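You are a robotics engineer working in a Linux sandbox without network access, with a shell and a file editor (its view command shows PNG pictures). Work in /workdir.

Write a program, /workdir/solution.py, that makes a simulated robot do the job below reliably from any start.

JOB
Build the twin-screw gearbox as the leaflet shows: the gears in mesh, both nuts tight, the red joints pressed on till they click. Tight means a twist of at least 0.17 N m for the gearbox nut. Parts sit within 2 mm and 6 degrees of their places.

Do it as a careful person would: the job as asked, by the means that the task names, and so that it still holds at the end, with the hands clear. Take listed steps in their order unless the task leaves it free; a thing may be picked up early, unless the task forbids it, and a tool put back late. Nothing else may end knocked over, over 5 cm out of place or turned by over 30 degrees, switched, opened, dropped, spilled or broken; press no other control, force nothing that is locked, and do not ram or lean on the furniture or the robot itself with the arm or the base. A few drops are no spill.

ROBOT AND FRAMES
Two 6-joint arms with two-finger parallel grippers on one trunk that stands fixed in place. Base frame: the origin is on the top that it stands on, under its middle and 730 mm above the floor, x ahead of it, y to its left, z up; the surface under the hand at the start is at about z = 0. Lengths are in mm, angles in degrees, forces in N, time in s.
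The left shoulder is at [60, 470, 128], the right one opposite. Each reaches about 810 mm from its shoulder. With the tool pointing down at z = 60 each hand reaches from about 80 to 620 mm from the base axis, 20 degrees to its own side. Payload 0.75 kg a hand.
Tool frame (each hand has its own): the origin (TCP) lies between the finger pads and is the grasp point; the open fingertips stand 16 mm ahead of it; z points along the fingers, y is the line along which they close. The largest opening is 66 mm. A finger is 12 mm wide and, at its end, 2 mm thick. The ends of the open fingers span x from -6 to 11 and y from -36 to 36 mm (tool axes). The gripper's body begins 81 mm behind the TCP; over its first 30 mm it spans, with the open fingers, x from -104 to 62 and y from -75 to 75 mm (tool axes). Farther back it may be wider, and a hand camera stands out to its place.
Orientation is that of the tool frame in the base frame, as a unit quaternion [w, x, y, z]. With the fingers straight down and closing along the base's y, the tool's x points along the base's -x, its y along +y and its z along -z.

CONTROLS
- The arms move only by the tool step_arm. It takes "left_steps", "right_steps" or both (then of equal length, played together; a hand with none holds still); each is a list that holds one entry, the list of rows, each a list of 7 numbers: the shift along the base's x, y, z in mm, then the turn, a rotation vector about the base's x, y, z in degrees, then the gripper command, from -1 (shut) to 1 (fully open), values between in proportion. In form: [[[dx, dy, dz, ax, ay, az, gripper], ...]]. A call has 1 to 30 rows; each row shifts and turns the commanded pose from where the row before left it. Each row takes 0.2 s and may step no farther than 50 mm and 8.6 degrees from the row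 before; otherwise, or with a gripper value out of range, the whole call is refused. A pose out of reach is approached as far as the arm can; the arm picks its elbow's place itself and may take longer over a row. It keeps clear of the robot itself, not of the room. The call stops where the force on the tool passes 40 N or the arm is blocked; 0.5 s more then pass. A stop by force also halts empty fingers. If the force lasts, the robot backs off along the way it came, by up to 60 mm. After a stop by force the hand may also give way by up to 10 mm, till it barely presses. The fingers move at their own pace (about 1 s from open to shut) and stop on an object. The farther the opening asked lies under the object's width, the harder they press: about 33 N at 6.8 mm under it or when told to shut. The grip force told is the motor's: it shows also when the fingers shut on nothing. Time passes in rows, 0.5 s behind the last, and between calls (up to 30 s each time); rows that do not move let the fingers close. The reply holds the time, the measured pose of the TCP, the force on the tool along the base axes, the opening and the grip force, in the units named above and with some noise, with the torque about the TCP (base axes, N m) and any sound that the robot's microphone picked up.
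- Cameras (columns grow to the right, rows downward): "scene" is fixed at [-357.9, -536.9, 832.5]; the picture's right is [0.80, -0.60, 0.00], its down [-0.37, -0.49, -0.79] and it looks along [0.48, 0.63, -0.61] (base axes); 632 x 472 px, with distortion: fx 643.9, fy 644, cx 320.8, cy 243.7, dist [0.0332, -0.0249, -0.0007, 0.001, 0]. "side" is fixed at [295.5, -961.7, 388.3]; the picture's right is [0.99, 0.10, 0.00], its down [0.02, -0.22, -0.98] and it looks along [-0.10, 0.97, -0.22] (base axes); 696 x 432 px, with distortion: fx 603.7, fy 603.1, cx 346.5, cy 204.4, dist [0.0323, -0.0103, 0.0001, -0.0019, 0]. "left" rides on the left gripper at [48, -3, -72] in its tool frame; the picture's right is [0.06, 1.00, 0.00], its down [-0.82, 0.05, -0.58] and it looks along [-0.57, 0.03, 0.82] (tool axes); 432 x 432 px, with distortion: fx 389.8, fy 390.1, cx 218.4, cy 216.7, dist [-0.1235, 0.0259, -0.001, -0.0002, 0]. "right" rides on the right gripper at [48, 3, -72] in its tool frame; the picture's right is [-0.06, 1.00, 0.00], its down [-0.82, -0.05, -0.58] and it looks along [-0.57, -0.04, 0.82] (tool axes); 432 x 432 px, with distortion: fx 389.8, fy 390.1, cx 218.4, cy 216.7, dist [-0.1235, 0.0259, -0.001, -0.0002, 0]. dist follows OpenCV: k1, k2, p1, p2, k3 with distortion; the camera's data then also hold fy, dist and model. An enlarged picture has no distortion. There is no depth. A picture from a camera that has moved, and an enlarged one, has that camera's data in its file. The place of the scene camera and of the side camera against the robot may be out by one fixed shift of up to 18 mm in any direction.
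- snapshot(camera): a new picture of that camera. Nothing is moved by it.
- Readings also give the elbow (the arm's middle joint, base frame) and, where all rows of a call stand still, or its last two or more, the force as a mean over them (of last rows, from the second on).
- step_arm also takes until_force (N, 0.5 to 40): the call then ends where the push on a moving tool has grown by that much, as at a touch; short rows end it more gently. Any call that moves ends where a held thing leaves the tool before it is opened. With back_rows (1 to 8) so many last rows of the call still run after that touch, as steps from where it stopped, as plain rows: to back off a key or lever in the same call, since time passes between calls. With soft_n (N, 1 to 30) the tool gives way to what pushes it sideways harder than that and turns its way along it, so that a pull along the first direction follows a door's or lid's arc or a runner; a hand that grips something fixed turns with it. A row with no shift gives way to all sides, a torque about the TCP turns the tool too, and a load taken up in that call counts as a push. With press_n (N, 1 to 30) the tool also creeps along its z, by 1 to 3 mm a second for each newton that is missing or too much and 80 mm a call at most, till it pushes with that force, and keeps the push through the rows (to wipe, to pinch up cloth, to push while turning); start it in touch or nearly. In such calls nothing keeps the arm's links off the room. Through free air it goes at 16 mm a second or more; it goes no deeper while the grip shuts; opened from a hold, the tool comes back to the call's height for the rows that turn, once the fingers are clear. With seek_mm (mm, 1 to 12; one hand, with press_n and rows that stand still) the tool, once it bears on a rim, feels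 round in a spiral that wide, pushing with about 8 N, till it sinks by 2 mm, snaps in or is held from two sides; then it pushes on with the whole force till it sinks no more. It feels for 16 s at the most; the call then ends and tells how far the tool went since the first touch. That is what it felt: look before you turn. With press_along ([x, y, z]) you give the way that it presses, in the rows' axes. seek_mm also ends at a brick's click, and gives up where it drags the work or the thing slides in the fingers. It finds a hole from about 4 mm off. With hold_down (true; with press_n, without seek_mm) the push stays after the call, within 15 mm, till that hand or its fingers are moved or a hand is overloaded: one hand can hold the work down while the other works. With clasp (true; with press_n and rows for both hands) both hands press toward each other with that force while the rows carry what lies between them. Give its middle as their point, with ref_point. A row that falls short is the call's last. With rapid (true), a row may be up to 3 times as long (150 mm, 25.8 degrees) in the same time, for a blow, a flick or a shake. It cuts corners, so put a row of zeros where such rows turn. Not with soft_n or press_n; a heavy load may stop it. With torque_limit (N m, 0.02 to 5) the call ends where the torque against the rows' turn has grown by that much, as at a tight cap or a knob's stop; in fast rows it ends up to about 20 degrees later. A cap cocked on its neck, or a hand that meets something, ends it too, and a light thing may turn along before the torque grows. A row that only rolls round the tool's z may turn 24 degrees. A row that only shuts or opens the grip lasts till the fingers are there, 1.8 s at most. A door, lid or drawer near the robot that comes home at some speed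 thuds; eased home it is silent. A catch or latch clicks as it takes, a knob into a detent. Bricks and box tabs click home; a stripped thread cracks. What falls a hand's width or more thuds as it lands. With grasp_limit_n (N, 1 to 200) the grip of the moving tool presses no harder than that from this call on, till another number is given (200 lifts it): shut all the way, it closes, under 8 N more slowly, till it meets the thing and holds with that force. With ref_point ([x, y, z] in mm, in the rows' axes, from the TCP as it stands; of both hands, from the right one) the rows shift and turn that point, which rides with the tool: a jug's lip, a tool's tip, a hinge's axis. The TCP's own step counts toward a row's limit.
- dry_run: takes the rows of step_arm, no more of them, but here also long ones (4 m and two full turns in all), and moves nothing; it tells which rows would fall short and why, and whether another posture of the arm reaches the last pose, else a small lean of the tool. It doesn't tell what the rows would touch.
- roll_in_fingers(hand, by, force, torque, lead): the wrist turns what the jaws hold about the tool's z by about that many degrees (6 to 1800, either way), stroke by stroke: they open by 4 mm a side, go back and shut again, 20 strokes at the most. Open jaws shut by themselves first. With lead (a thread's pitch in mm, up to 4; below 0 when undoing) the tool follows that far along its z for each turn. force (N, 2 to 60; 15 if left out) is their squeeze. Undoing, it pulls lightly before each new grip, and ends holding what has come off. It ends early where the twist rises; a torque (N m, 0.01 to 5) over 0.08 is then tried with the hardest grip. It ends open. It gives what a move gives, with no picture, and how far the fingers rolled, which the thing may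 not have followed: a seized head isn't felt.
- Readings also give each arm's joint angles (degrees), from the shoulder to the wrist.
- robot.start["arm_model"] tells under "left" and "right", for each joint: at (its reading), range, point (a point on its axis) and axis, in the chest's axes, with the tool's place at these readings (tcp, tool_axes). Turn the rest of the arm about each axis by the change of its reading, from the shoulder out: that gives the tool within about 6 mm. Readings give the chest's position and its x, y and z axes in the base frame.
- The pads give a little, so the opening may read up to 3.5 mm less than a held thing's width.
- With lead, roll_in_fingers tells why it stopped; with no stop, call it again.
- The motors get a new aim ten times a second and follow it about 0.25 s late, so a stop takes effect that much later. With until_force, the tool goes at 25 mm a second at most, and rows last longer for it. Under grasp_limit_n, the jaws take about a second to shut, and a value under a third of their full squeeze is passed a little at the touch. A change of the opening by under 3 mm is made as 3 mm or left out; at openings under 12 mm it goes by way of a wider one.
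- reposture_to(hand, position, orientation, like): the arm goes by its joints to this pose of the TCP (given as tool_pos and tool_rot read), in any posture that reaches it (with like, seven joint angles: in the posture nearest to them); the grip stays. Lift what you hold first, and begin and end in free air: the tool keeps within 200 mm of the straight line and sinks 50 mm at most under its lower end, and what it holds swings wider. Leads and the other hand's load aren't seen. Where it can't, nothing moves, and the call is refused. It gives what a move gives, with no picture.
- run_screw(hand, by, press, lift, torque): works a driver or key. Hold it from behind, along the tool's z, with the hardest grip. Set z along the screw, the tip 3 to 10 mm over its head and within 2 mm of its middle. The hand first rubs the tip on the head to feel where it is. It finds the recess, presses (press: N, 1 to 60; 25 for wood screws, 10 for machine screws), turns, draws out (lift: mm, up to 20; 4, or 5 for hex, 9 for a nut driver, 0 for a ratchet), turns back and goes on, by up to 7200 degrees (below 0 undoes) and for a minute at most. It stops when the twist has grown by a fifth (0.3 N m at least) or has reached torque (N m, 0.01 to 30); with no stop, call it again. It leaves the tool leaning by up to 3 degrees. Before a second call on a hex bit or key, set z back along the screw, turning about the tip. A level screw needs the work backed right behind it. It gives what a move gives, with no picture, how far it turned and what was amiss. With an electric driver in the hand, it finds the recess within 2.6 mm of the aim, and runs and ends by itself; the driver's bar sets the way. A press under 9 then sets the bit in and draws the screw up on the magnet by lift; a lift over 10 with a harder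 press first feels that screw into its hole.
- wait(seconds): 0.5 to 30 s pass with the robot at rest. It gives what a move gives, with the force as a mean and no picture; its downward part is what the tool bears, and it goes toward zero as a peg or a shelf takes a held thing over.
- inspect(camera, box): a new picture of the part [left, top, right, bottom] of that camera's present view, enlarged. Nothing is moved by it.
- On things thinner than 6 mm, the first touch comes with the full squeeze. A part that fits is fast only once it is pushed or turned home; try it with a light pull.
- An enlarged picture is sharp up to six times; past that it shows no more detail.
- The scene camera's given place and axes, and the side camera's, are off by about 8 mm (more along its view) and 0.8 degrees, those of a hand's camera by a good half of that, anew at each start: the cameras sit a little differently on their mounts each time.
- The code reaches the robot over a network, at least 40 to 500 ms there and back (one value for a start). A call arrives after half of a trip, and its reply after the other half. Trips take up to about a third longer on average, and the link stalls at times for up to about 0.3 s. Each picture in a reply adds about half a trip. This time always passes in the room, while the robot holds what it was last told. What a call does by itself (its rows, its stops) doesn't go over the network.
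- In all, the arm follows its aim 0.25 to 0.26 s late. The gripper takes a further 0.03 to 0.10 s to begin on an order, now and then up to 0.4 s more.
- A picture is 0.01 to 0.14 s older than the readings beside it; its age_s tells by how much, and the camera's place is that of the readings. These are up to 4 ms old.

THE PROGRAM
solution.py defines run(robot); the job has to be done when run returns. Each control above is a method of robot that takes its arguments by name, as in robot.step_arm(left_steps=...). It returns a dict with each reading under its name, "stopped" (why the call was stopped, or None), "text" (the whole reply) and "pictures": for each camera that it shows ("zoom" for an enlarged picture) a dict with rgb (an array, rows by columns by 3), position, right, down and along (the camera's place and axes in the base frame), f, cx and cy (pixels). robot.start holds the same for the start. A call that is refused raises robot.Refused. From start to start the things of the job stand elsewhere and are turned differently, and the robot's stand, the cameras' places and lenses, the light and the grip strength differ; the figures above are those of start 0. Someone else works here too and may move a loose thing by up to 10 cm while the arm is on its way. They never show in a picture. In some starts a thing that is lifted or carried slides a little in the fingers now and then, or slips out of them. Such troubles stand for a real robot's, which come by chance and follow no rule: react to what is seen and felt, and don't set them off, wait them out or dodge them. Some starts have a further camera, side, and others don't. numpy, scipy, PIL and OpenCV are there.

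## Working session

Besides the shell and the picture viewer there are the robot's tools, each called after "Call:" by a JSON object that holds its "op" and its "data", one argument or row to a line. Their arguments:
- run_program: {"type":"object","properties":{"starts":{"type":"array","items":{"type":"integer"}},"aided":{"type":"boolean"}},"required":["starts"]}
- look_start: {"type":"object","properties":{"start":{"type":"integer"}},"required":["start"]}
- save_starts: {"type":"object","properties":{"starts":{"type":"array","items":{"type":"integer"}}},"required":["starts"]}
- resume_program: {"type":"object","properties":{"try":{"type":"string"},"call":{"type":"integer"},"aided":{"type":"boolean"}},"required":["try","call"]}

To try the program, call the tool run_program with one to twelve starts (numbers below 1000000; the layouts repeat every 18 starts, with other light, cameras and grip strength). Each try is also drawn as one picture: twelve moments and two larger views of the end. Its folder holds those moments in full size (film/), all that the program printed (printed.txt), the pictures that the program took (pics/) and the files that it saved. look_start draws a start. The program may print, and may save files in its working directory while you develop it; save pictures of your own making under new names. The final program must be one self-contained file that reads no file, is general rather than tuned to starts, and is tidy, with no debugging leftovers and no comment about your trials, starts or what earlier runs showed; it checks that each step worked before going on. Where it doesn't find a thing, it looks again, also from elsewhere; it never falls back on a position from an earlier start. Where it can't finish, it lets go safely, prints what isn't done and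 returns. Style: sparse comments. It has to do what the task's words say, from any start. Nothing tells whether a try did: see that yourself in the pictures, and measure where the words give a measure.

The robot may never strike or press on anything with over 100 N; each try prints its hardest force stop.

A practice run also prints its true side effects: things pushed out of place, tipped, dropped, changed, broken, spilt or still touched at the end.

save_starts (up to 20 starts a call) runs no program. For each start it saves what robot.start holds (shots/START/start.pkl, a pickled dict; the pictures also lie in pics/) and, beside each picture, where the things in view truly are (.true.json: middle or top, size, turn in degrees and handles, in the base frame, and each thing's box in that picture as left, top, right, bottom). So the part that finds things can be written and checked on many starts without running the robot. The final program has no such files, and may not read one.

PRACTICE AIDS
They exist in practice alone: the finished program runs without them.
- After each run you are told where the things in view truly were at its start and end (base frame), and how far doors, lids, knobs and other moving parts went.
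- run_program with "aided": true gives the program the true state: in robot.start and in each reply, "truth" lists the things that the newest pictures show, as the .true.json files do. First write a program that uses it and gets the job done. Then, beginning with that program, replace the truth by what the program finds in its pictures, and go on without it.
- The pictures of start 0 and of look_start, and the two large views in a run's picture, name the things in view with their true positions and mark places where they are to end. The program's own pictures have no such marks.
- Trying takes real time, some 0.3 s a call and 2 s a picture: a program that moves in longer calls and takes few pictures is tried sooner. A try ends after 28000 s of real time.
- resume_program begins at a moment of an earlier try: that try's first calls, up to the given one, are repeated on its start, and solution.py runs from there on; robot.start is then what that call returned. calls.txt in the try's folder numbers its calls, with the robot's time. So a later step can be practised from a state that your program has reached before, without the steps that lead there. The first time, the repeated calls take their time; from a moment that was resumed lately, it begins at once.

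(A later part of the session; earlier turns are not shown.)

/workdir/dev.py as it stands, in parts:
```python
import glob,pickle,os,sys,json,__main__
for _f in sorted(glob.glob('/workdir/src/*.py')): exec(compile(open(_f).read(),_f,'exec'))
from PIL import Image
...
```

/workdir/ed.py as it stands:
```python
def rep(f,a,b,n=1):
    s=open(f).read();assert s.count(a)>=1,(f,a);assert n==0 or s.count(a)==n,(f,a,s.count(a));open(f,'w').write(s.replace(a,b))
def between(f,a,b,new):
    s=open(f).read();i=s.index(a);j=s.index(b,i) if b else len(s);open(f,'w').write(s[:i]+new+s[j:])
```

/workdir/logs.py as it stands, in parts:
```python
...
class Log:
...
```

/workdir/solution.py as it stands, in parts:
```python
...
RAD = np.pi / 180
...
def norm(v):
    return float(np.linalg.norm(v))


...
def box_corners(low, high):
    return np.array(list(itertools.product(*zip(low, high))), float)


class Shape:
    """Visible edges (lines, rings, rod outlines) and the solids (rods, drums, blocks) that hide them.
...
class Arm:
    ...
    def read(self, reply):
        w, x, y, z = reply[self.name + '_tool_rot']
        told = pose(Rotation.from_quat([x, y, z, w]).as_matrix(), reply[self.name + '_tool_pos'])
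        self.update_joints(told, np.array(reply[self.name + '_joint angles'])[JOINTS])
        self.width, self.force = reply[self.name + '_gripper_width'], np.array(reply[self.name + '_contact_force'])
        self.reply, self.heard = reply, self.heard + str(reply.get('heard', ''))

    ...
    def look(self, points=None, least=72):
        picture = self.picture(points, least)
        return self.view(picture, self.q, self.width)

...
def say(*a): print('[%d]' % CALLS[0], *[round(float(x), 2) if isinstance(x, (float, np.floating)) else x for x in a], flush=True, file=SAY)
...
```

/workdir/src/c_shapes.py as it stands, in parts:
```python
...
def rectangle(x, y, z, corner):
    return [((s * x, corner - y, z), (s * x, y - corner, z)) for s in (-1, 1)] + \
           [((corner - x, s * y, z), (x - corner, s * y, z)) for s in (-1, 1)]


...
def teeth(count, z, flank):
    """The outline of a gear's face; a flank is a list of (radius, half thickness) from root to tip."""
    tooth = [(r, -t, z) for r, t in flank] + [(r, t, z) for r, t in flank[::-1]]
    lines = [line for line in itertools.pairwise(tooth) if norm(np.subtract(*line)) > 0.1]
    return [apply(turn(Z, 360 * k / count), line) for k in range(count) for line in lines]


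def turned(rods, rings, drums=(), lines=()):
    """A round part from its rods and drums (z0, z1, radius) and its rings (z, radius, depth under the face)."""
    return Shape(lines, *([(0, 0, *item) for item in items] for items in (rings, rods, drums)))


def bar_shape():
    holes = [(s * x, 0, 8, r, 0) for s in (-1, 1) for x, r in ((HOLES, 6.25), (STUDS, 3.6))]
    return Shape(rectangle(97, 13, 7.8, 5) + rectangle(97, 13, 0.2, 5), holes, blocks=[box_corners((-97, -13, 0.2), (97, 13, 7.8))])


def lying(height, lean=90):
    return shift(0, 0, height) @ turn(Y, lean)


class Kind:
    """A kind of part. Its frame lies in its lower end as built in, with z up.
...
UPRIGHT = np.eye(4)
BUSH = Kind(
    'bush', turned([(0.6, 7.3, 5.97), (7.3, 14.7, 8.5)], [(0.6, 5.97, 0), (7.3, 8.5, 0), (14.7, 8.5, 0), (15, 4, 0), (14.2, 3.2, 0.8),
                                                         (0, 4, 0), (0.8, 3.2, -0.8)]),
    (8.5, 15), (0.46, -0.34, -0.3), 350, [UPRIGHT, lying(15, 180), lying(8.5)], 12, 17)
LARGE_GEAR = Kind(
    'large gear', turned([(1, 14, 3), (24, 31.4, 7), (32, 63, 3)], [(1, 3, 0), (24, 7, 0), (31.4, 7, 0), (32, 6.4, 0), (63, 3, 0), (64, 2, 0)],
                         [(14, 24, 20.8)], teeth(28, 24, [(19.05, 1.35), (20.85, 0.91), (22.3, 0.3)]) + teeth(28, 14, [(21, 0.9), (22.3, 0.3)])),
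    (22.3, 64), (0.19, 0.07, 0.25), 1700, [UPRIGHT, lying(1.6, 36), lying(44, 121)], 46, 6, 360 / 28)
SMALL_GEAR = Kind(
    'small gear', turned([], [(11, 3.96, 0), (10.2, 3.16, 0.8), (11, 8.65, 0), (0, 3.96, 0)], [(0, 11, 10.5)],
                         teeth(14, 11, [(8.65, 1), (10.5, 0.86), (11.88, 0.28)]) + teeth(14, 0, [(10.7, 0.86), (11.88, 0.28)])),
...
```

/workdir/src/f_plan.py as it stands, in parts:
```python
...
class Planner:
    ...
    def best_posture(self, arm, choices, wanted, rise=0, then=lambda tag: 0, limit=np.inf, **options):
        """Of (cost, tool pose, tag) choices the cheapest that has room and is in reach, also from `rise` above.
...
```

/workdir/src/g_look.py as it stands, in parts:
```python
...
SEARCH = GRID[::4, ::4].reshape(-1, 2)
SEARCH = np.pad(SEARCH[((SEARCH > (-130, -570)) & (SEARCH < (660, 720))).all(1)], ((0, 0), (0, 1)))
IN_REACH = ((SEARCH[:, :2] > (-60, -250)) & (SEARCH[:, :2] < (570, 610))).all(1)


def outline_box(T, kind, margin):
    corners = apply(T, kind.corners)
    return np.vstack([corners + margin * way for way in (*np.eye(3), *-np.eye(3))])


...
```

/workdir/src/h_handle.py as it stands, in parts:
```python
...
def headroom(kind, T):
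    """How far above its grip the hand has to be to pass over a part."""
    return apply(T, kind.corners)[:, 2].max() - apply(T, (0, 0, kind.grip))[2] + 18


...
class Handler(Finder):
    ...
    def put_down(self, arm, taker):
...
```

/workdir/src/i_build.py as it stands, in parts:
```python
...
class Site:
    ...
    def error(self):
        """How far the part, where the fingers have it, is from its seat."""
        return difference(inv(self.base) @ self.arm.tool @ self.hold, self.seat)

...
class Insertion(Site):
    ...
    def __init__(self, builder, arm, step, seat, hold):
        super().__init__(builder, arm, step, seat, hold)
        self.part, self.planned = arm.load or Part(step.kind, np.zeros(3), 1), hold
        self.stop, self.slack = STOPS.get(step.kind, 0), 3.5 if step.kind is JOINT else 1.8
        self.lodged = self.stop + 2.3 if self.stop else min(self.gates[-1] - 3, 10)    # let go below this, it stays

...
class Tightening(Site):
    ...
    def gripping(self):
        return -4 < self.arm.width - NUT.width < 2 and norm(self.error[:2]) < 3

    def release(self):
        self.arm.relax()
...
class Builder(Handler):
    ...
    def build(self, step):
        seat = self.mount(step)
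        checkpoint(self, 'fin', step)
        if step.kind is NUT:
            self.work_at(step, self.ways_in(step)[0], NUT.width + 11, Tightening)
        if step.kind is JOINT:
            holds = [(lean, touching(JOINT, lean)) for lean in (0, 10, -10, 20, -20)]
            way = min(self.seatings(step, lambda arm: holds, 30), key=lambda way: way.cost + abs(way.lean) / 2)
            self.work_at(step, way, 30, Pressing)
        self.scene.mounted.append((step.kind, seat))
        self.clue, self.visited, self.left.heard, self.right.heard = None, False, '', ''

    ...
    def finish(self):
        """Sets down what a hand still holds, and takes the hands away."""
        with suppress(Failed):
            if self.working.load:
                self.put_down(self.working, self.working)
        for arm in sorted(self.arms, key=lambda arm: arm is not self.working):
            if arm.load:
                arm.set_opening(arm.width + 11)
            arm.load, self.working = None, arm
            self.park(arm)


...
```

View /workdir/runs/030_start50/film.png

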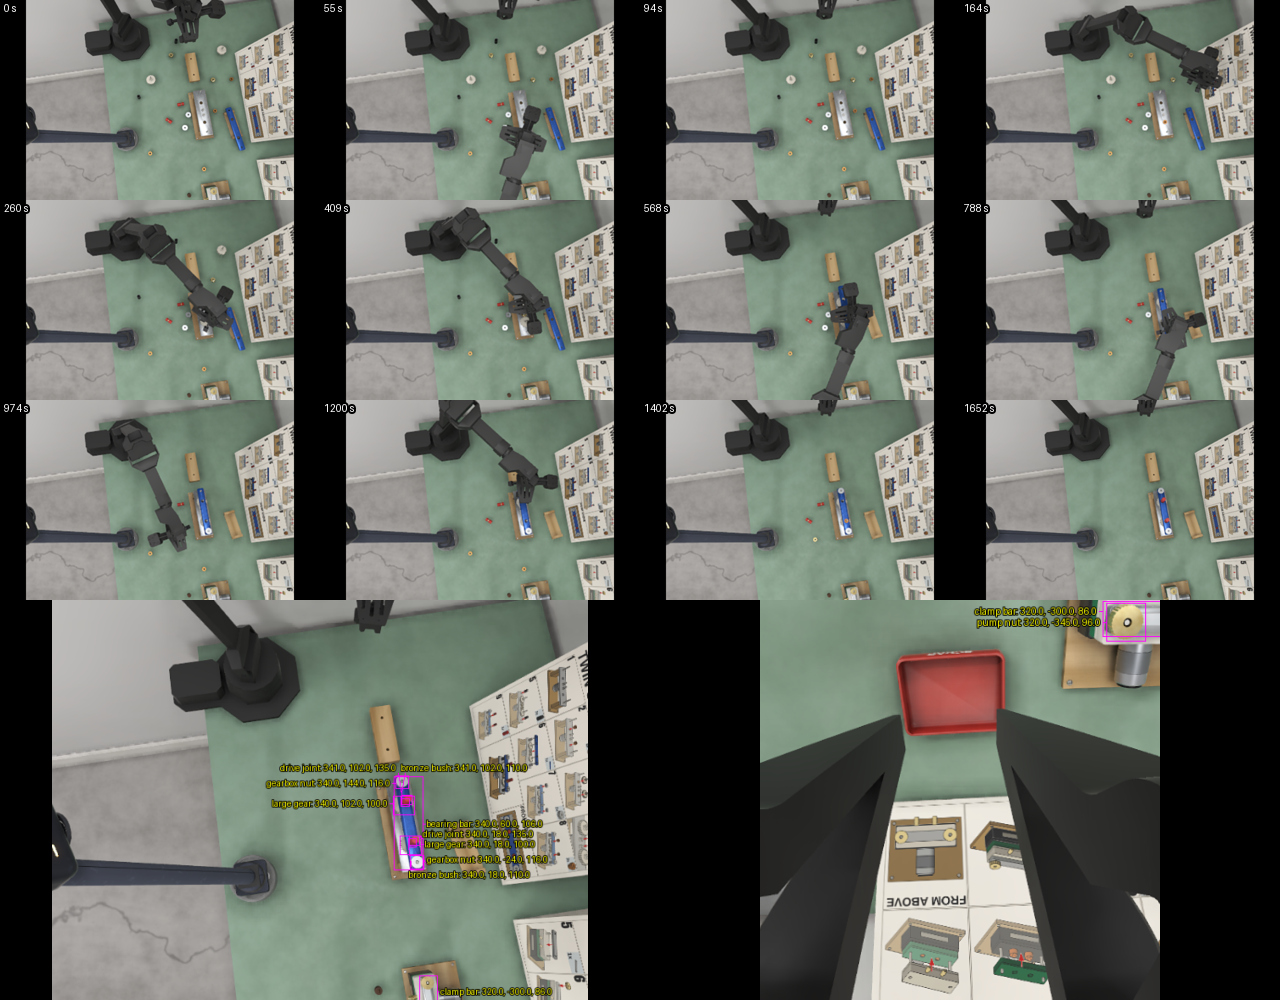

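```bash
cd /workdir && awk -F'[][]' '$2>=575 && $2<=745' runs/030_start26/say.txt | grep -v "step_arm\|touch" | cut -c1-140; grep -c . runs/030_start26/say.txt; grep -n " seek" runs/030_start26/say.txt | cut -c1-100
```

```text
[578]   base 0.66 247 [ 0.18  0.15 -0.39 -0.03  0.31  0.1 ]
[578]   measured 0 0.88 [-0.61  0.5   0.2  -0.82 -0.56 -3.13]
[583] bush [346.81 -65.04   0.  ] [-0. -0.  1.] right direct 6.66 0.83 lean 10.0 [  50.09   32.54   78.06   11.35   73.33 -103.87]
[586]  pick 0.74 [-0.28  0.44  0.    0.   -0.02 -0.  ]
[588]  at [ 0.92 -0.06 -0.88 -0.11  0.09 -0.06]
[591]  hold [-1.55  0.06 -2.27 -0.02 -0.03  0.3 ] 15.7
[591]  insert 10.56 [ 69.64  39.84  41.42   4.05  91.4  -21.82]
[594]   hold [ 0.08 -0.02  0.17  0.02  0.03 -0.  ]
[594]   base 0.64 765 [ 0.83 -0.47  0.32 -0.21  0.48 -0.01]
[596]   hold [-0.03 -0.01  0.03  0.02 -0.01 -0.  ]
[596]   base 0.49 461 [-0.01 -0.11  0.67  0.06 -0.13  0.08]
[604]   line [ 0.47 -0.09  1.85  0.12 -0.18  0.15]
[605]   gate 29 [-0.61 -0.88 29.02  0.28  0.03 -0.31] [ 5.4 13.8  5.3]
[606]   more 29 [-0.94 -1.66 28.98  0.04  0.11 -0.31] [-3.1 -6.7  5.1]
[607]   seek [ 0.34 -2.12 22.19  0.11  0.05 -0.54] [2.4 6.  5.8]
[608]   gate 7 [ 1.3   3.57 21.45  2.22 -0.77 -0.25] [ 2.2  5.1 16.2]
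[609]   seek [ 1.74 -0.71  4.46  0.99 -0.26 -0.03] [0.1 0.6 1.1]
[610]   seat [ 0.02  0.39  4.42  0.58 -0.03  0.05] [ -4.  -11.    3.7] 15.7
[611]   seat 4 [-0.07  0.49  4.22  0.58 -0.03  0.06] [ 2.9  5.5 15. ] 15.7
[612]   seat 9 [-0.07  0.49  4.12  0.58 -0.03  0.06] [ 0.7  0.9 14.2] 15.7
[613]   seek2 [-1.49  3.48  2.34 -1.68  0.9   0.33] [ -4.1 -10.4  -3. ]
[614]   hold [-1.37 -0.03 -3.18  0.04 -4.12 -0.  ]
[614]   base 0.46 320 [-1.95 -0.35 -0.38  0.03  0.21 -0.05]
[614]   seen [0.3  3.92 6.06 2.34 0.44 0.31]
[616]   hold [ 0.02  0.03 -0.05  0.02  0.06 -0.  ]
[616]   base 0.43 429 [-0.35 -0.22  0.53  0.08 -0.22  0.04]
[618]   hold [ 0.03  0.01 -0.05 -0.03  0.03  0.  ]
[618]   base 0.45 312 [ 0.23 -0.06 -0.68 -0.03  0.12 -0.01]
[619]   line [-0.54 -0.22  1.29 -0.28 -0.18  0.15]
[620]   gate 29 [-0.57 -0.64 29.8   0.6   0.24  0.01] [ 0.6  0.2 -1.7]
[621]   more 29 [-1.09 -1.58 29.77  0.52  0.32  0.02] [ -3.1 -10.    3. ]
[622]   seek [ 0.63 -1.67 17.55  0.36  0.33 -0.29] [4.9 7.3 5.8]
[623]   gate 7 [ 2.1  -1.28  5.18  0.27 -0.25 -0.19] [0.9 1.7 2.5]
[624]   more 7 [ 2.21 -1.43  4.47  0.11 -0.26 -0.19] [ 2.9  6.1 13.8]
[625]   seat [-0.03 -0.    4.49  0.51 -0.17 -0.19] [ 0.   0.2 13. ] 15.7
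[626]   seat 4 [-0.02  0.06  4.48  0.35 -0.19 -0.03] [-3.5 -8.9  7.8] 15.7
[627]   seat 9 [ 0.04  0.02  4.46  0.18 -0.03 -0.03] [ 0.1 -0.9 17.5] 15.7
[629]   seek2 [-3.52 -7.48  4.49 -1.26  0.67 -1.06] [-1.9 -2.   0.7]
[630]   hold [ 8.03 -1.03 -0.87  3.95 12.5  -1.22]
[630]   base 0.31 288 [-2.09  0.15 -2.54 -0.07 -0.15  0.04]
[630]   seen [ -3.22 -16.12   4.74 -13.74  -3.6   -0.14]
[633] FAILED the bush does not show in the fingers
[635]  put down at [370.  50.   0.] [0. 0. 1.] 3.91
[639]  down [ 1.87  1.05 -1.    0.04 -0.33  0.12] [ -6.6 -10.6   4.1]
[646] bush [385.34  52.64   0.  ] [-0.93  0.    0.37] left direct 17.31 1.96 lean -45.0 [ 60.63  30.93  82.92 -21.97  55.05  74.17]
[648]  pick 0.78 [-0.3   0.17  0.31  0.03 -0.06  0.19]
[651]  at [ 1.   -0.56  0.18 -0.04  0.07 -0.3 ]
[654]  hold [ 0.66  0.23 -0.86 -0.37 -0.75 -0.48] 15.7
[654]  insert 16.38 [ 53.91  -5.84 121.53  49.57  31.92 113.76]
[657]   hold [-0.04  0.01  0.28 -0.01  0.01 -0.01]
[657]   base 0.66 462 [ 0.98 -0.04 -0.19  0.07  0.65 -0.14]
[659]   hold [ 0.05  0.01 -0.08 -0.01  0.04 -0.01]
[659]   base 0.79 162 [ 0.22  0.01 -0.01  0.03  0.16  0.08]
[662]   line [-0.34 -0.24  2.94 -0.04  0.1   0.06]
[663]   gate 29 [ 0.77 -3.17 28.9  -0.78 -0.13  0.45] [0.3 1.4 7. ]
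[665]   seek [ 1.63 -2.47 28.75 -1.66 -0.37  0.85] [ 0.8 -0.4  2.1]
[666]   hold [-0.8   0.06 -1.66 -0.22 -8.48 -0.29]
[666]   base 0.86 163 [-0.02  0.05  0.28  0.03  0.06  0.02]
[666]   seen [ 2.02 -1.16 29.37  6.72 -0.16  1.  ]
[668]   hold [ 0.02  0.01 -0.   -0.02  0.02 -0.03]
[668]   base 0.63 214 [ 0.14 -0.19  0.18  0.06  0.04  0.07]
[668] FAILED the bush slid in the fingers
[670]  put down at [386.25  63.5    8.5 ] [0.5  0.87 0.  ] 12.45
[675]  down [ 0.28 -3.68  1.18 -0.44 -0.03  0.1 ] [1.6 0.5 6.9]
[682] bush [390.42  65.66   0.  ] [0.5  0.86 0.01] left MOVE 24.28 3.72 lean -45.0 [  34.47   36.38   82.38   51.17   65.87 -105.64]
[684]  pick 0.83 [ 0.92  0.11  0.58 -0.26  0.15  0.07]
[686]  at [-0.76  0.12  0.    0.09  0.37 -0.01]
[689]  hold [-0.08  0.14 -0.55 -0.33 -0.25  0.1 ] 15.7
[689]  put down at [410.  90.   0.] [0. 0. 1.] 3.98
[694]  down [ 1.37 -1.13  0.33 -0.67 -0.06  0.45] [-0.1  0.   6.6]
[701] bush [410.53  88.31   0.  ] [0. 0. 1.] left direct 0.59 0.0 lean 0.0 [ 48.22  38.02  67.74   1.96  73.08 -39.7 ]
[703]  pick 0.79 [ 0.4  -0.82  0.18  0.07 -0.37  0.  ]
[707]  at [-0.34 -0.15 -1.72  0.01  0.17  0.2 ]
[710]  hold [-0.04  0.19 -1.55 -0.42 -0.13 -0.04] 15.7
[710]  insert 8.0 [65.12 15.13 81.28  2.41 81.71 98.23]
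[713]   hold [ 0.    0.03  0.16 -0.11  0.11 -0.  ]
[713]   base 0.55 711 [ 0.84 -0.34  0.18  0.1   0.4   0.14]
[715]   hold [ 0.04 -0.01 -0.06  0.01  0.04 -0.  ]
[715]   base 0.72 313 [0.07 0.09 0.08 0.   0.   0.04]
[716]   line [ 0.09 -0.25  4.28 -0.26  0.01  0.  ]
[717]   gate 29 [ 0.59  1.42 23.62  0.24 -0.08 -0.05] [ 1.  -1.9  3. ]
[718]   gate 7 [-0.3  -0.66  2.45  0.04 -0.22 -0.3 ] [ 0.6 -1.5  2.8]
[719]   seat [ 0.13 -0.61  0.14  0.05  0.15 -0.07] [-0.5 -1.2  9.2] 15.7
[720]   hold [-0.15 -0.04  0.14  0.12 -0.36  0.  ]
[720]   base 0.77 305 [-0.28 -0.62 -0.02  0.02 -0.02 -0.  ]
[720]   seen [ 0.26 -0.21 -0.16 -0.   -0.19 -0.2 ]
[724]   base 0.76 317 [-0.03  0.27  0.01  0.03 -0.13  0.03]
[724]   measured 0 0.85 [ 0.11 -0.33  0.1   0.06 -0.44 -0.  ]
[729] bush [ 97.58 -80.11   0.  ] [-0.  0.  1.] left direct 0.0 0.0 lean 0.0 [86.27 45.6  54.15  2.26 79.01 73.28]
[732]  pick 0.87 [ 0.47  0.01  0.    0.24  0.13 -0.  ]
[734]  at [-0.52 -0.75  0.91 -0.24 -0.04  0.36]
[737]  hold [-0.49  0.22  0.81 -0.5   0.07  0.47] 16.0
[737]  insert 0.08 [ 60.18   1.87  98.67   2.45  78.5  -26.23]
[740]   hold [-0.05 -0.01  0.02  0.04 -0.04  0.  ]
[740]   base 0.63 840 [ 0.06  0.15  0.3  -0.35 -0.04  0.15]
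[742]   hold [ 0.02  0.01 -0.03 -0.03  0.05 -0.  ]
[742]   base 0.71 385 [ 0.65 -0.57  0.06 -0.03  0.19 -0.11]
[743]   line [ 0.75 -0.09  1.57 -0.04 -0.35 -0.13]
[744]   gate 29 [-1.39 -0.1  22.9  -0.06  0.31 -0.02] [-0.1  0.   3.4]
[745]   gate 7 [ 0.68 -0.2   1.91 -0.23  0.19  0.15] [ 0.7 -1.   2.9]
452
13:[66]   seek [ 0.33 -0.32  0.12 -0.29 -0.33 -0.08] [ 1.9 -2.9  3.3]
161:[263]   seek [ 0.32 -0.31  0.31  0.02 -0.21 -0.28] [ 1.6 -2.3  3.2]
180:[289]   seek [ 0.25 -0.9  -0.35  0.37 -0.31 -0.16] [-0.2  1.9  1.1]
198:[315]   seek [-0.39  0.55  6.34  0.84  0.33 -0.12] [ 2.9 -5.5  6.8]
299:[607]   seek [ 0.34 -2.12 22.19  0.11  0.05 -0.54] [2.4 6.  5.8]
302:[609]   seek [ 1.74 -0.71  4.46  0.99 -0.26 -0.03] [0.1 0.6 1.1]
307:[613]   seek2 [-1.49  3.48  2.34 -1.68  0.9   0.33] [ -4.1 -10.4  -3. ]
319:[622]   seek [ 0.63 -1.67 17.55  0.36  0.33 -0.29] [4.9 7.3 5.8]
327:[629]   seek2 [-3.52 -7.48  4.49 -1.26  0.67 -1.06] [-1.9 -2.   0.7]
347:[665]   seek [ 1.63 -2.47 28.75 -1.66 -0.37  0.85] [ 0.8 -0.4  2.1]
416:[792]   seek [-1.26 -0.66  5.88 -1.59 -0.43  0.23] [-0.5  0.1  1.2]
441:[835]   seek [-1.74 -1.94  5.98  0.02 -0.27  0.22] [-1.2 -2.7 -0.8]
```

```bash
cd /workdir && awk -F'[][]' '$2>=295 && $2<=425' runs/030_start47/say.txt | grep -v "step_arm\|touch" | cut -c1-140; cat > /tmp/t_mv.py <<'E'
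import sys; sys.path.insert(0,'/workdir')
from logs import *
L=Log(sys.argv[1])
for m in L.moves:
    if int(sys.argv[2])<=m['call']<=int(sys.argv[3]): print(m['call'],m['arm'],m['who'][:28],'q',m['q'],'cmd-bearing',m['commands'][-1]-m['bearing'],m['force'])
E
python3 /tmp/t_mv.py 030_start47 335 350
```

```text
[296]  hold [ 1.5   0.07 -0.8  -0.   -0.   -0.46] 23.1
[296]  insert 1.01 [ 59.84  36.71  49.56  -3.15  91.28 -41.77]
[299]   hold [ 0.05 -0.02 -0.05  0.05  0.09  0.02]
[299]   base 0.58 813 [-0.08  0.87  0.62 -0.11 -0.16  0.08]
[301]   hold [-0.01  0.02  0.   -0.05 -0.02 -0.05]
[301]   base 0.66 297 [ 0.09  0.2   0.05 -0.05  0.   -0.06]
[304]   line [-0.14  0.85  2.11 -0.02 -0.01  0.19]
[305]   gate 12.2 [-0.09 -0.19 10.55  0.16 -0.16  0.13] [6.3 9.5 6.3]
[306]   seek [-0.32 -1.11  5.4   0.83 -0.59 -0.14] [0.7 0.8 1. ]
[307]   hold [ 0.43  0.09 -0.28 -0.6   0.91 -0.44]
[307]   base 0.71 275 [ 0.1   0.91  0.06 -0.03 -0.03  0.  ]
[307]   seen [ 0.04 -0.47  5.9  -0.04 -0.11  0.32]
[311]   base 0.68 487 [ 0.27 -0.05 -0.    0.11  0.1  -0.02]
[311]   measured 6.1 0.82 [-0.06 -0.42  5.85 -0.02 -0.09  0.48]
[314]   base 0.55 1059 [-0.58  0.6   1.4  -0.51 -0.39 -0.02]
[314]   measured 6.1 0.83 [ 0.45 -0.18  5.21  0.36  0.32  0.62]
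[320]   grip [ 1.46 -1.41  0.17  0.01  0.43 -0.34] 23.4 33.0
[321]   preload [ 1.8  -1.39  6.04  0.05  0.32 -0.1 ] [ 2.5  4.3 13.4]
[323]   rolled 5.24 154.71 [ 2.04 -1.02  4.77] [-2.  -4.9  6.9] 0.05 23.1
[332]   grip [ 1.95 -1.58  3.07  0.21  0.24 -0.3 ] 23.1 33.0
[334]   rolled 4.38 154.91 [ 1.98 -0.96  7.93] [-3.6 -7.5 -6.3] 0.03 23.1
[341]   grip [ 2.1  -1.66  0.06 -0.16 -0.22 -0.2 ] 23.1 33.3
[343]   rolled 3.52 154.62 [ 1.86 -1.03  3.66] [-0.8 -0.8  2.2] 0.03 22.8
[350]   grip [ 2.85 -1.03  0.67  0.38 -0.31 -0.24] 23.1 33.1
[350] FAILED the fingers missed the nut
[356]   base 0.55 1096 [-0.19  0.97  0.58 -0.19 -0.18  0.06]
[356]   measured 6.1 0.82 [ 0.11 -0.49  3.6   0.09  0.13 -4.85]
[359]   base 0.56 1071 [-0.51  0.9   0.98 -0.16 -0.36 -0.01]
[359]   measured 6.1 0.8 [ 0.47 -0.4   3.17  0.05  0.3  -4.73]
[364]   grip [ 2.46 -1.64  0.28 -0.35 -0.33 -0.28] 23.1 33.5
[366]   rolled 1.81 154.76 [ 2.14 -0.64  1.75] [-1.3 -2.6  0.8] 0.02 23.1
[373]   grip [ 2.35 -1.81 -0.22 -0.17 -0.04 -0.38] 23.4 33.2
[375]   rolled 0.95 154.9 [ 2.06 -0.94  0.49] [-3.  -7.7 -0.4] 0.04 23.4
[384]   grip [ 1.91 -1.73 -0.97 -0.26 -0.19 -0.1 ] 23.4 33.3
[385]   rolled 0.6 -28.85 [ 0.13 -1.64 -0.43] [ 2.5  1.  -1.7] 0.01 23.4
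[386]   rolled 0.38 49.73 [ 0.66 -0.52 -0.63] [5.  8.3 3.4] 0.01 23.4
[387]   rolled 0.17 127.56 [ 1.99 -0.68 -0.67] [-2.3 -3.9 -0.1] 0.08 23.4
[388]   rolled 0.09 155.09 [ 2.2  -1.19 -0.64] [-0.2 -4.5  0.2] 0.09 23.4
[399]   grip [ 2.17 -1.75  0.23  0.12  0.17 -0.25] 23.1 32.3
[400]   rolled -0.13 -77.07 [ 0.75 -2.57  0.09] [ -6.3 -11.5  -0.2] 0.03 23.1
[401]   rolled -0.34 0.63 [-0.19 -1.46  0.31] [ -7.3 -12.6  -0.1] 0.05 23.1
[402]   rolled -0.56 78.63 [ 0.67 -0.09  0.02] [-2.2 -3.6  1.6] 0.03 23.1
[403]   rolled -0.77 154.98 [ 1.95 -0.68 -0.21] [1.9 3.8 3.6] 0.02 23.1
[411]   grip [ 2.15 -1.87 -0.45 -0.35 -0.33 -0.36] 23.1 33.2
[412]   rolled -0.9 -109.8 [ 1.49 -2.43 -0.5 ] [1.5 3.1 2.1] -0.09 23.1
[421]   grip [ 2.54 -1.51 -0.59 -0.07 -0.01 -0.45] 23.1 33.0
[422]   cinch 0.27 True 27.47 -0.12 [ 2.25 -2.06 -0.98] [1.  3.3 2.8] 23.1
335 right relax<release<run_down q [ 59.59  36.53  52.94  -2.73  88.59 154.91] cmd-bearing [0. 0. 0. 0. 0. 0.] [-1.1 -2.6 -1.3]
338 right follow<grip<run_down q [  59.72   36.91   51.23   -3.1    89.82 -154.6 ] cmd-bearing [-0.13  0.23  0.55  0.37 -0.27 -0.52] [ 0.  -0.4 -0.9]
339 right follow<move_to<grip q [  60.03   36.7    53.46   -2.96   88.15 -154.3 ] cmd-bearing [ 0.13 -0.5   0.13 -0.4  -0.16  0.15] [ 7.9 12.9  1.2]
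340 right follow<move_to<grip q [  60.06   36.71   53.35   -3.44   88.07 -154.26] cmd-bearing [ 0.1   0.69 -0.36  0.09 -0.08  0.11] [-3.1 -6.4 -2.5]
343 right roll<run_down q [ 59.91  36.72  53.43  -3.5   88.15 154.62] cmd-bearing [ 0.28  0.58 -0.2  -0.04 -0.36  0.5 ] [-0.8 -0.8  2.2]
344 right relax<release<run_down q [ 59.92  36.71  53.43  -3.5   88.16 154.63] cmd-bearing [-0.01  0.01 -0.01  0.   -0.01 -0.01] [ 1.   0.6 -4. ]
347 right follow<grip<run_down q [  60.05   36.98   51.16   -3.67   90.04 -155.01] cmd-bearing [-0.14  0.39  0.38  0.18 -0.24 -0.11] [3.4 6.8 1.6]
348 right follow<move_to<grip q [  60.     36.83   53.55   -3.2    88.15 -155.05] cmd-bearing [ 0.02 -0.63  0.21  0.05 -0.32 -0.06] [ 7.1 13.1  1.3]
349 right follow<move_to<grip q [  60.01   36.48   53.77   -3.24   87.37 -155.02] cmd-bearing [ 0.01 -0.29 -0.62 -0.11  0.46  0.15] [ 2.1  4.3 -3.2]
```

```bash
cd /workdir && grep -H "FAILED" runs/02[2-9]_*/say.txt runs/030_*/say.txt | grep -v "029_start26" | sed 's/runs\///; s/\/say.txt//' | sed 's/stopped in row.*//' | awk -F'FAILED' '{n[$2]++; if(n[$2]<=8) w[$2]=w[$2]" "$1} END{for(k in n) print n[k], k, w[k]}' | sort -rn | cut -c1-260; ls -d runs/02[2-9]_* runs/030_* | wc -l
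```

```text
18  the left arm was stopped:   022_start0:[269]  022_start10:[860]  022_start10:[924]  022_start10:[953]  023_start2:[345]  023_start2:[407]  023_start2:[429]  023_start8:[262] 
14  no nut was found  023_start6:[548]  023_start6:[605]  023_start6:[660]  023_start6:[722]  023_start6:[777]  023_start6:[833]  025_start6:[579]  025_start6:[630] 
12  the bush is not where it was  023_start1:[82]  023_start11:[52]  023_start2:[56]  023_start6:[55]  023_start8:[52]  028_start30:[52]  029_start31:[73]  029_start38:[77] 
9  the sleeve cannot be grasped  022_start1:[231]  022_start1:[236]  022_start1:[270]  022_start1:[277]  022_start1:[282]  022_start1:[287]  022_start1:[292]  022_start1:[306] 
9  the joint is not home  023_start7:[782]  023_start8:[802]  025_start17:[745]  025_start17:[762]  025_start17:[778]  025_start17:[795]  025_start7:[700]  025_start7:[719] 
9  the bar cannot be grasped  025_start9:[293]  025_start9:[299]  025_start9:[304]  025_start9:[309]  025_start9:[313]  025_start9:[318]  027_start9:[294]  027_start9:[299] 
7  the large gear cannot be grasped  028_start22:[134]  028_start22:[140]  028_start22:[146]  028_start22:[152]  028_start22:[157]  028_start22:[163]  028_start22:[168] 
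6  the joint does not show at its place  022_start10:[840]  023_start11:[752]  023_start11:[770]  023_start11:[789]  023_start7:[761]  024_start2:[770] 
5  the nut is not where it was  027_start9:[492]  027_start9:[526]  027_start9:[631]  027_start9:[649]  028_start20:[270] 
5  the left arm was stopped: it meets something  024_start2:[538]  027_start9:[516]  027_start9:[543]  028_start25:[548]  028_start33:[537] 
5  the joint slid in the fingers  022_start10:[893]  023_start3:[787]  023_start4:[742]  023_start8:[854]  029_start36:[660] 
5  the base does not show  023_start11:[318]  029_start32:[278]  029_start36:[664]  029_start40:[280]  029_start40:[285] 
4  the right arm was stopped:   022_start10:[888]  023_start7:[379]  023_start7:[400]  025_start15:[607] 
3  the sleeve is not where it was  023_start3:[212]  028_start19:[229]  029_start36:[206] 
3  the fingers do not get down to the bush  023_start1:[734]  023_start2:[71]  023_start4:[618] 
3  the fingers do not get down to the bar  023_start2:[444]  023_start2:[458]  023_start2:[473] 
2  the small gear slid in the fingers  023_start13:[188]  023_start3:[191] 
2  the small gear does not show in the fingers  023_start5:[207]  025_start6:[207] 
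2  the large gear is not where it was  029_start32:[132]  030_start44:[130] 
2  the joint does not show in the fingers  022_start0:[707]  022_start0:[713] 
2  the joint cannot be grasped  022_start0:[681]  022_start0:[687] 
2  the fingers missed the nut  025_start6:[338]  030_start47:[350] 
1  the small gear is not where it was  029_start22:[186] 
1  the small gear does not go in  023_start1:[227] 
1  the right arm was stopped: it meets something  025_start14:[403] 
1  the right arm does not reach  025_start6:[385] 
1  the nut does not show at its place  023_start6:[492] 
1  the left arm was stopped: out of reach  022_start10:[926] 
1  the large gear slid in the fingers  030_start40:[112] 
1  the joint is not where it was  023_start12:[761] 
1  the joint does not go in  022_start0:[780] 
1  the fingers do not get down to the nut  023_start5:[487] 
1  the bush slid in the fingers  030_start26:[668] 
1  the bush does not show in the fingers  030_start26:[633] 
1  the bar is not in the fingers  023_start2:[379] 
1  no bush was found  028_start25:[660] 
61
```

```bash
cd /workdir && python3 - <<'E'
from ed import *
i='src/i_build.py'
rep(i,"min(self.gates[-1] - 3, 10)","min(self.gates[-1] - 2, 10)")
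rep(i,"norm(self.error[:2]) < 3\n\n    def release","norm(self.error[:2]) < 4\n\n    def release")
E
cat > final.py <<'E'
import glob,re,ast
s=''.join(open(f).read() for f in sorted(glob.glob('/workdir/src/*.py')))
s=re.sub(r'(?m)^[ ]*(say|checkpoint)\(.*\)\n','',s).rstrip('\n')+'\n'
ast.parse(s);assert 'say(' not in s and 'checkpoint' not in s
open('/workdir/solution.py','w').write(s)
E
python3 final.py; python3 lint.py; wc solution.py; awk 'length>130{n++} length>140{m++} END{print n,m}' solution.py; grep -c "#" solution.py; grep -n "print(" solution.py; awk 'length>132{print NR": "length": "$0}' solution.py | cut -c1-175
```

```text
unused local .0 in genexpr
unused local border in outlines
unused local M in outlines
unused local .0 in genexpr
unused local side in finger_section
unused local x in rectangle
unused local y in rectangle
unused local z in rectangle
unused local corner in rectangle
unused local z in teeth
unused local lines in teeth
unused local .0 in genexpr
unused local tool in fingers
unused local width in fingers
unused local .0 in genexpr
unused local .0 in genexpr
unused local width in hand_balls
unused local tag in lambda
unused local .0 in genexpr
unused local margin in outline_box
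unused local corners in outline_box
unused local .0 in genexpr
unused local robot in __init__
unused local centre in calibrate
unused local distance in calibrate
unused local .0 in genexpr
unused local .0 in genexpr
unused local place in best_grasp
unused local .0 in genexpr
unused local level in draw_clear
unused local kind in pair
unused local y in pair
unused local z in pair
unused local gates in pair
unused local .0 in genexpr
unused local .0 in genexpr
unused local holds in seatings
unused local width in seatings
unused local arm in lambda
unused local arm in lambda
unused local .0 in genexpr
unused globals ['finger_shape', 'run']
unused attrs []
unknown attrs ['cost', 'lean', 'posture']
 2012 12338 98228 solution.py
14 3
35
881:def footprint(points, margin):
948:            self.bare |= footprint(apply(part.pose, part.kind.corners), 6)
961:            free = self.bare | UNDER_STAND | footprint(apply(self.base, box_corners((-40, -108, 0), (40, 108, 0))), 15)
963:                free |= footprint(apply(spare.pose, spare.kind.corners), 20 + 0.2 * spare.kind.height)
1986:                print(f'Trying again: {failure}.')
2008:        print(f'Given up: {failure}. Not done: {", ".join(step.kind.name for step in steps)}.')
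2012:        print(f'The hands are not taken away: {failure}.')
422: 136:         rims = [(r * np.cos(a), r * np.sin(a), z) for _, _, z0, z1, r in shape.drums for z in (z0, z1) for a in np.arange(8) * 45 * RAD]
430: 134:     'bush', turned([(0.6, 7.3, 5.97), (7.3, 14.7, 8.5)], [(0.6, 5.97, 0), (7.3, 8.5, 0), (14.7, 8.5, 0), (15, 4, 0), (14.2, 3.2, 0.8),
434: 143:     'large gear', turned([(1, 14, 3), (24, 31.4, 7), (32, 63, 3)], [(1, 3, 0), (24, 7, 0), (31.4, 7, 0), (32, 6.4, 0), (63, 3, 0), (64, 2, 0)],
435: 145:                          [(14, 24, 20.8)], teeth(28, 24, [(19.05, 1.35), (20.85, 0.91), (22.3, 0.3)]) + teeth(28, 14, [(21, 0.9), (22.3, 0.3)])),
1078: 135:             steps = np.vstack([np.linspace(a, b, int((abs(b - a) / (2.5, 2.5, 3, 6, 6, 10)).max()) + 2) for a, b in zip(way, way[1:])])
1239: 145:         for yaw, tilt, distance in ((0, 0, 260), (-50, 10, 220), (-110, -5, 210), (-20, -20, 230), (30, 15, 210), (70, -10, 230), (120, 5, 220)):
1304: 134:         return self.left if norm((place - self.left.shoulder)[:2]) < max(620, norm((place - self.right.shoulder)[:2])) else self.right
1426: 139:                 best = self.best_posture(arm, zip(costs, tools, poses), 12, headroom(kind, poses[0]), limit=limit, width=width, spare=part)
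1670: 136:             views.append(arm.look(np.r_[outline_box(arm.tool @ part.hold, self.kind, 4), mouth + box_corners((-20,) * 3, (20, 20, 0))]))
```

```bash
cd /workdir && python3 - <<'E'
from ed import *
c='src/c_shapes.py'
rep(c,"""        rims = [(r * np.cos(a), r * np.sin(a), z) for _, _, z0, z1, r in shape.drums for z in (z0, z1) for a in np.arange(8) * 45 * RAD]
""","""        rims = [(r * np.cos(a), r * np.sin(a), z)
                for _, _, z0, z1, r in shape.drums for z in (z0, z1) for a in np.arange(8) * 45 * RAD]
""")
between(c,"BUSH = Kind(","SMALL_GEAR = Kind(","""BUSH = Kind(
    'bush', turned([(0.6, 7.3, 5.97), (7.3, 14.7, 8.5)],
                   [(0.6, 5.97, 0), (7.3, 8.5, 0), (14.7, 8.5, 0), (15, 4, 0), (14.2, 3.2, 0.8), (0, 4, 0), (0.8, 3.2, -0.8)]),
    (8.5, 15), (0.46, -0.34, -0.3), 350, [UPRIGHT, lying(15, 180), lying(8.5)], 12, 17)
LARGE_GEAR = Kind(
    'large gear', turned([(1, 14, 3), (24, 31.4, 7), (32, 63, 3)],
                         [(1, 3, 0), (24, 7, 0), (31.4, 7, 0), (32, 6.4, 0), (63, 3, 0), (64, 2, 0)], [(14, 24, 20.8)],
                         teeth(28, 24, [(19.05, 1.35), (20.85, 0.91), (22.3, 0.3)]) + teeth(28, 14, [(21, 0.9), (22.3, 0.3)])),
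    (22.3, 64), (0.19, 0.07, 0.25), 1700, [UPRIGHT, lying(1.6, 36), lying(44, 121)], 46, 6, 360 / 28)
""")
rep(c,"""    return Shape(rectangle(97, 13, 7.8, 5) + rectangle(97, 13, 0.2, 5), holes, blocks=[box_corners((-97, -13, 0.2), (97, 13, 7.8))])
""","""    lines = rectangle(97, 13, 7.8, 5) + rectangle(97, 13, 0.2, 5)
    return Shape(lines, holes, blocks=[box_corners((-97, -13, 0.2), (97, 13, 7.8))])
""")
f='src/f_plan.py'
rep(f,"""            steps = np.vstack([np.linspace(a, b, int((abs(b - a) / (2.5, 2.5, 3, 6, 6, 10)).max()) + 2) for a, b in zip(way, way[1:])])
""","""            steps = np.vstack([np.linspace(a, b, int((abs(b - a) / (2.5, 2.5, 3, 6, 6, 10)).max()) + 2)
                               for a, b in itertools.pairwise(way)])
""")
g='src/g_look.py'
rep(g,"in ((0, 0, 260), (-50, 10, 220), (-110, -5, 210), (-20, -20, 230), (30, 15, 210), (70, -10, 230), (120, 5, 220)):","in CALIBRATION_VIEWS:")
rep(g,"""(SEARCH[:, :2] < (570, 610))).all(1)
""","""(SEARCH[:, :2] < (570, 610))).all(1)
# the hand's yaw and tilt, and the camera's distance from the base
CALIBRATION_VIEWS = [(0, 0, 260), (-50, 10, 220), (-110, -5, 210), (-20, -20, 230), (30, 15, 210), (70, -10, 230), (120, 5, 220)]
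""")
rep(g,"""        return self.left if norm((place - self.left.shoulder)[:2]) < max(620, norm((place - self.right.shoulder)[:2])) else self.right
""","""        from_left, from_right = (norm((place - arm.shoulder)[:2]) for arm in self.arms)
        return self.left if from_left < max(620, from_right) else self.right
""")
h='src/h_handle.py'
rep(h,"""                best = self.best_posture(arm, zip(costs, tools, poses), 12, headroom(kind, poses[0]), limit=limit, width=width, spare=part)
""","""                best = self.best_posture(arm, zip(costs, tools, poses), 12, headroom(kind, poses[0]),
                                         limit=limit, width=width, spare=part)
""")
i='src/i_build.py'
rep(i,"""            views.append(arm.look(np.r_[outline_box(arm.tool @ part.hold, self.kind, 4), mouth + box_corners((-20,) * 3, (20, 20, 0))]))
""","""            around = np.r_[outline_box(arm.tool @ part.hold, self.kind, 4), mouth + box_corners((-20, -20, -20), (20, 20, 0))]
            views.append(arm.look(around))
""")
between(i,"        with suppress(Failed):\n            if self.working.load:","        for arm in sorted(self.arms, key=lambda arm: arm is not self.working):","""        if self.working.load and len(self.mishaps) < 4:
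            self.put_down(self.working, self.working)
""")
E
python3 final.py; awk 'length>130{print NR": "length": "$0}' solution.py | cut -c1-175; python3 -c "
import solution; print('ok')"; tail -48 solution.py
```

```text
454: 132:                     [(0, 4, 0), (0.8, 3.16, -0.8), (0.3, 7.5, 0), (12, 7.5, 0), (16, 6, 0), (19, 6, 0), (29, 7.5, 0), (30, 6.5, 0)],
858: 131:         if all(norm(spot[2] - other[2]) > (100 if spot[1] is other[1] is BAR else min(other[1].extent, 20) + 8) for other in kept):
1546: 131:         rests = [(0, UPRIGHT)] + [(9, rest @ turn(Z, spin)) for rest in kind.rests for spin in (0, 180) if -0.1 < rest[2, 2] < 0.9]
1900: 132:         return self.seatings(step, lambda arm: [(lean, nominal_hold(arm, step.kind, lean)) for lean in leans], step.kind.width + 10)
ok
        if not arm.load and arm.width < 30:
            arm.set_opening(arm.width + 11)
        for rise in (60, 40, 20) if arm.tool[2, 3] < 190 else ():
            above = arm.joints_for(shift(0, 0, rise) @ arm.tool, arm.q)
            if above is not None and self.room(arm, [above])[0] > min(self.room(arm, [arm.q])[0], 8):
                arm.move_to(shift(0, 0, rise) @ arm.tool)
                break
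        if lost:
            self.clue = place
            self.look_at(place, 330)

    def persist(self, action, *arguments):
        self.mishaps = []
        while True:
            try:
                if self.mishaps:
                    self.recover()
                return action(*arguments)
            except FAILURES as failure:
                self.mishaps.append(self.working.tool)
                if len(self.mishaps) > 7:
                    raise
                print(f'Trying again: {failure}.')

    def finish(self):
        """Sets down what a hand still holds, and takes the hands away."""
        if self.working.load and len(self.mishaps) < 4:
            self.put_down(self.working, self.working)
        for arm in sorted(self.arms, key=lambda arm: arm is not self.working):
            if arm.load:
                arm.set_opening(arm.width + 11)
            arm.load, self.working = None, arm
            self.park(arm)


def run(robot):
    builder, steps = Builder(robot), leaflet()
    try:
        builder.persist(builder.survey)
        while steps:
            builder.persist(builder.build, steps[0])
            steps.pop(0)
    except FAILURES as failure:
        print(f'Given up: {failure}. Not done: {", ".join(step.kind.name for step in steps)}.')
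    try:
        builder.persist(builder.finish)
    except FAILURES as failure:
        print(f'The hands are not taken away: {failure}.')
```

```bash
cd /workdir && cp solution.py old/final_031.py && cp -r src old/src_031
```

```text
(no output)
```

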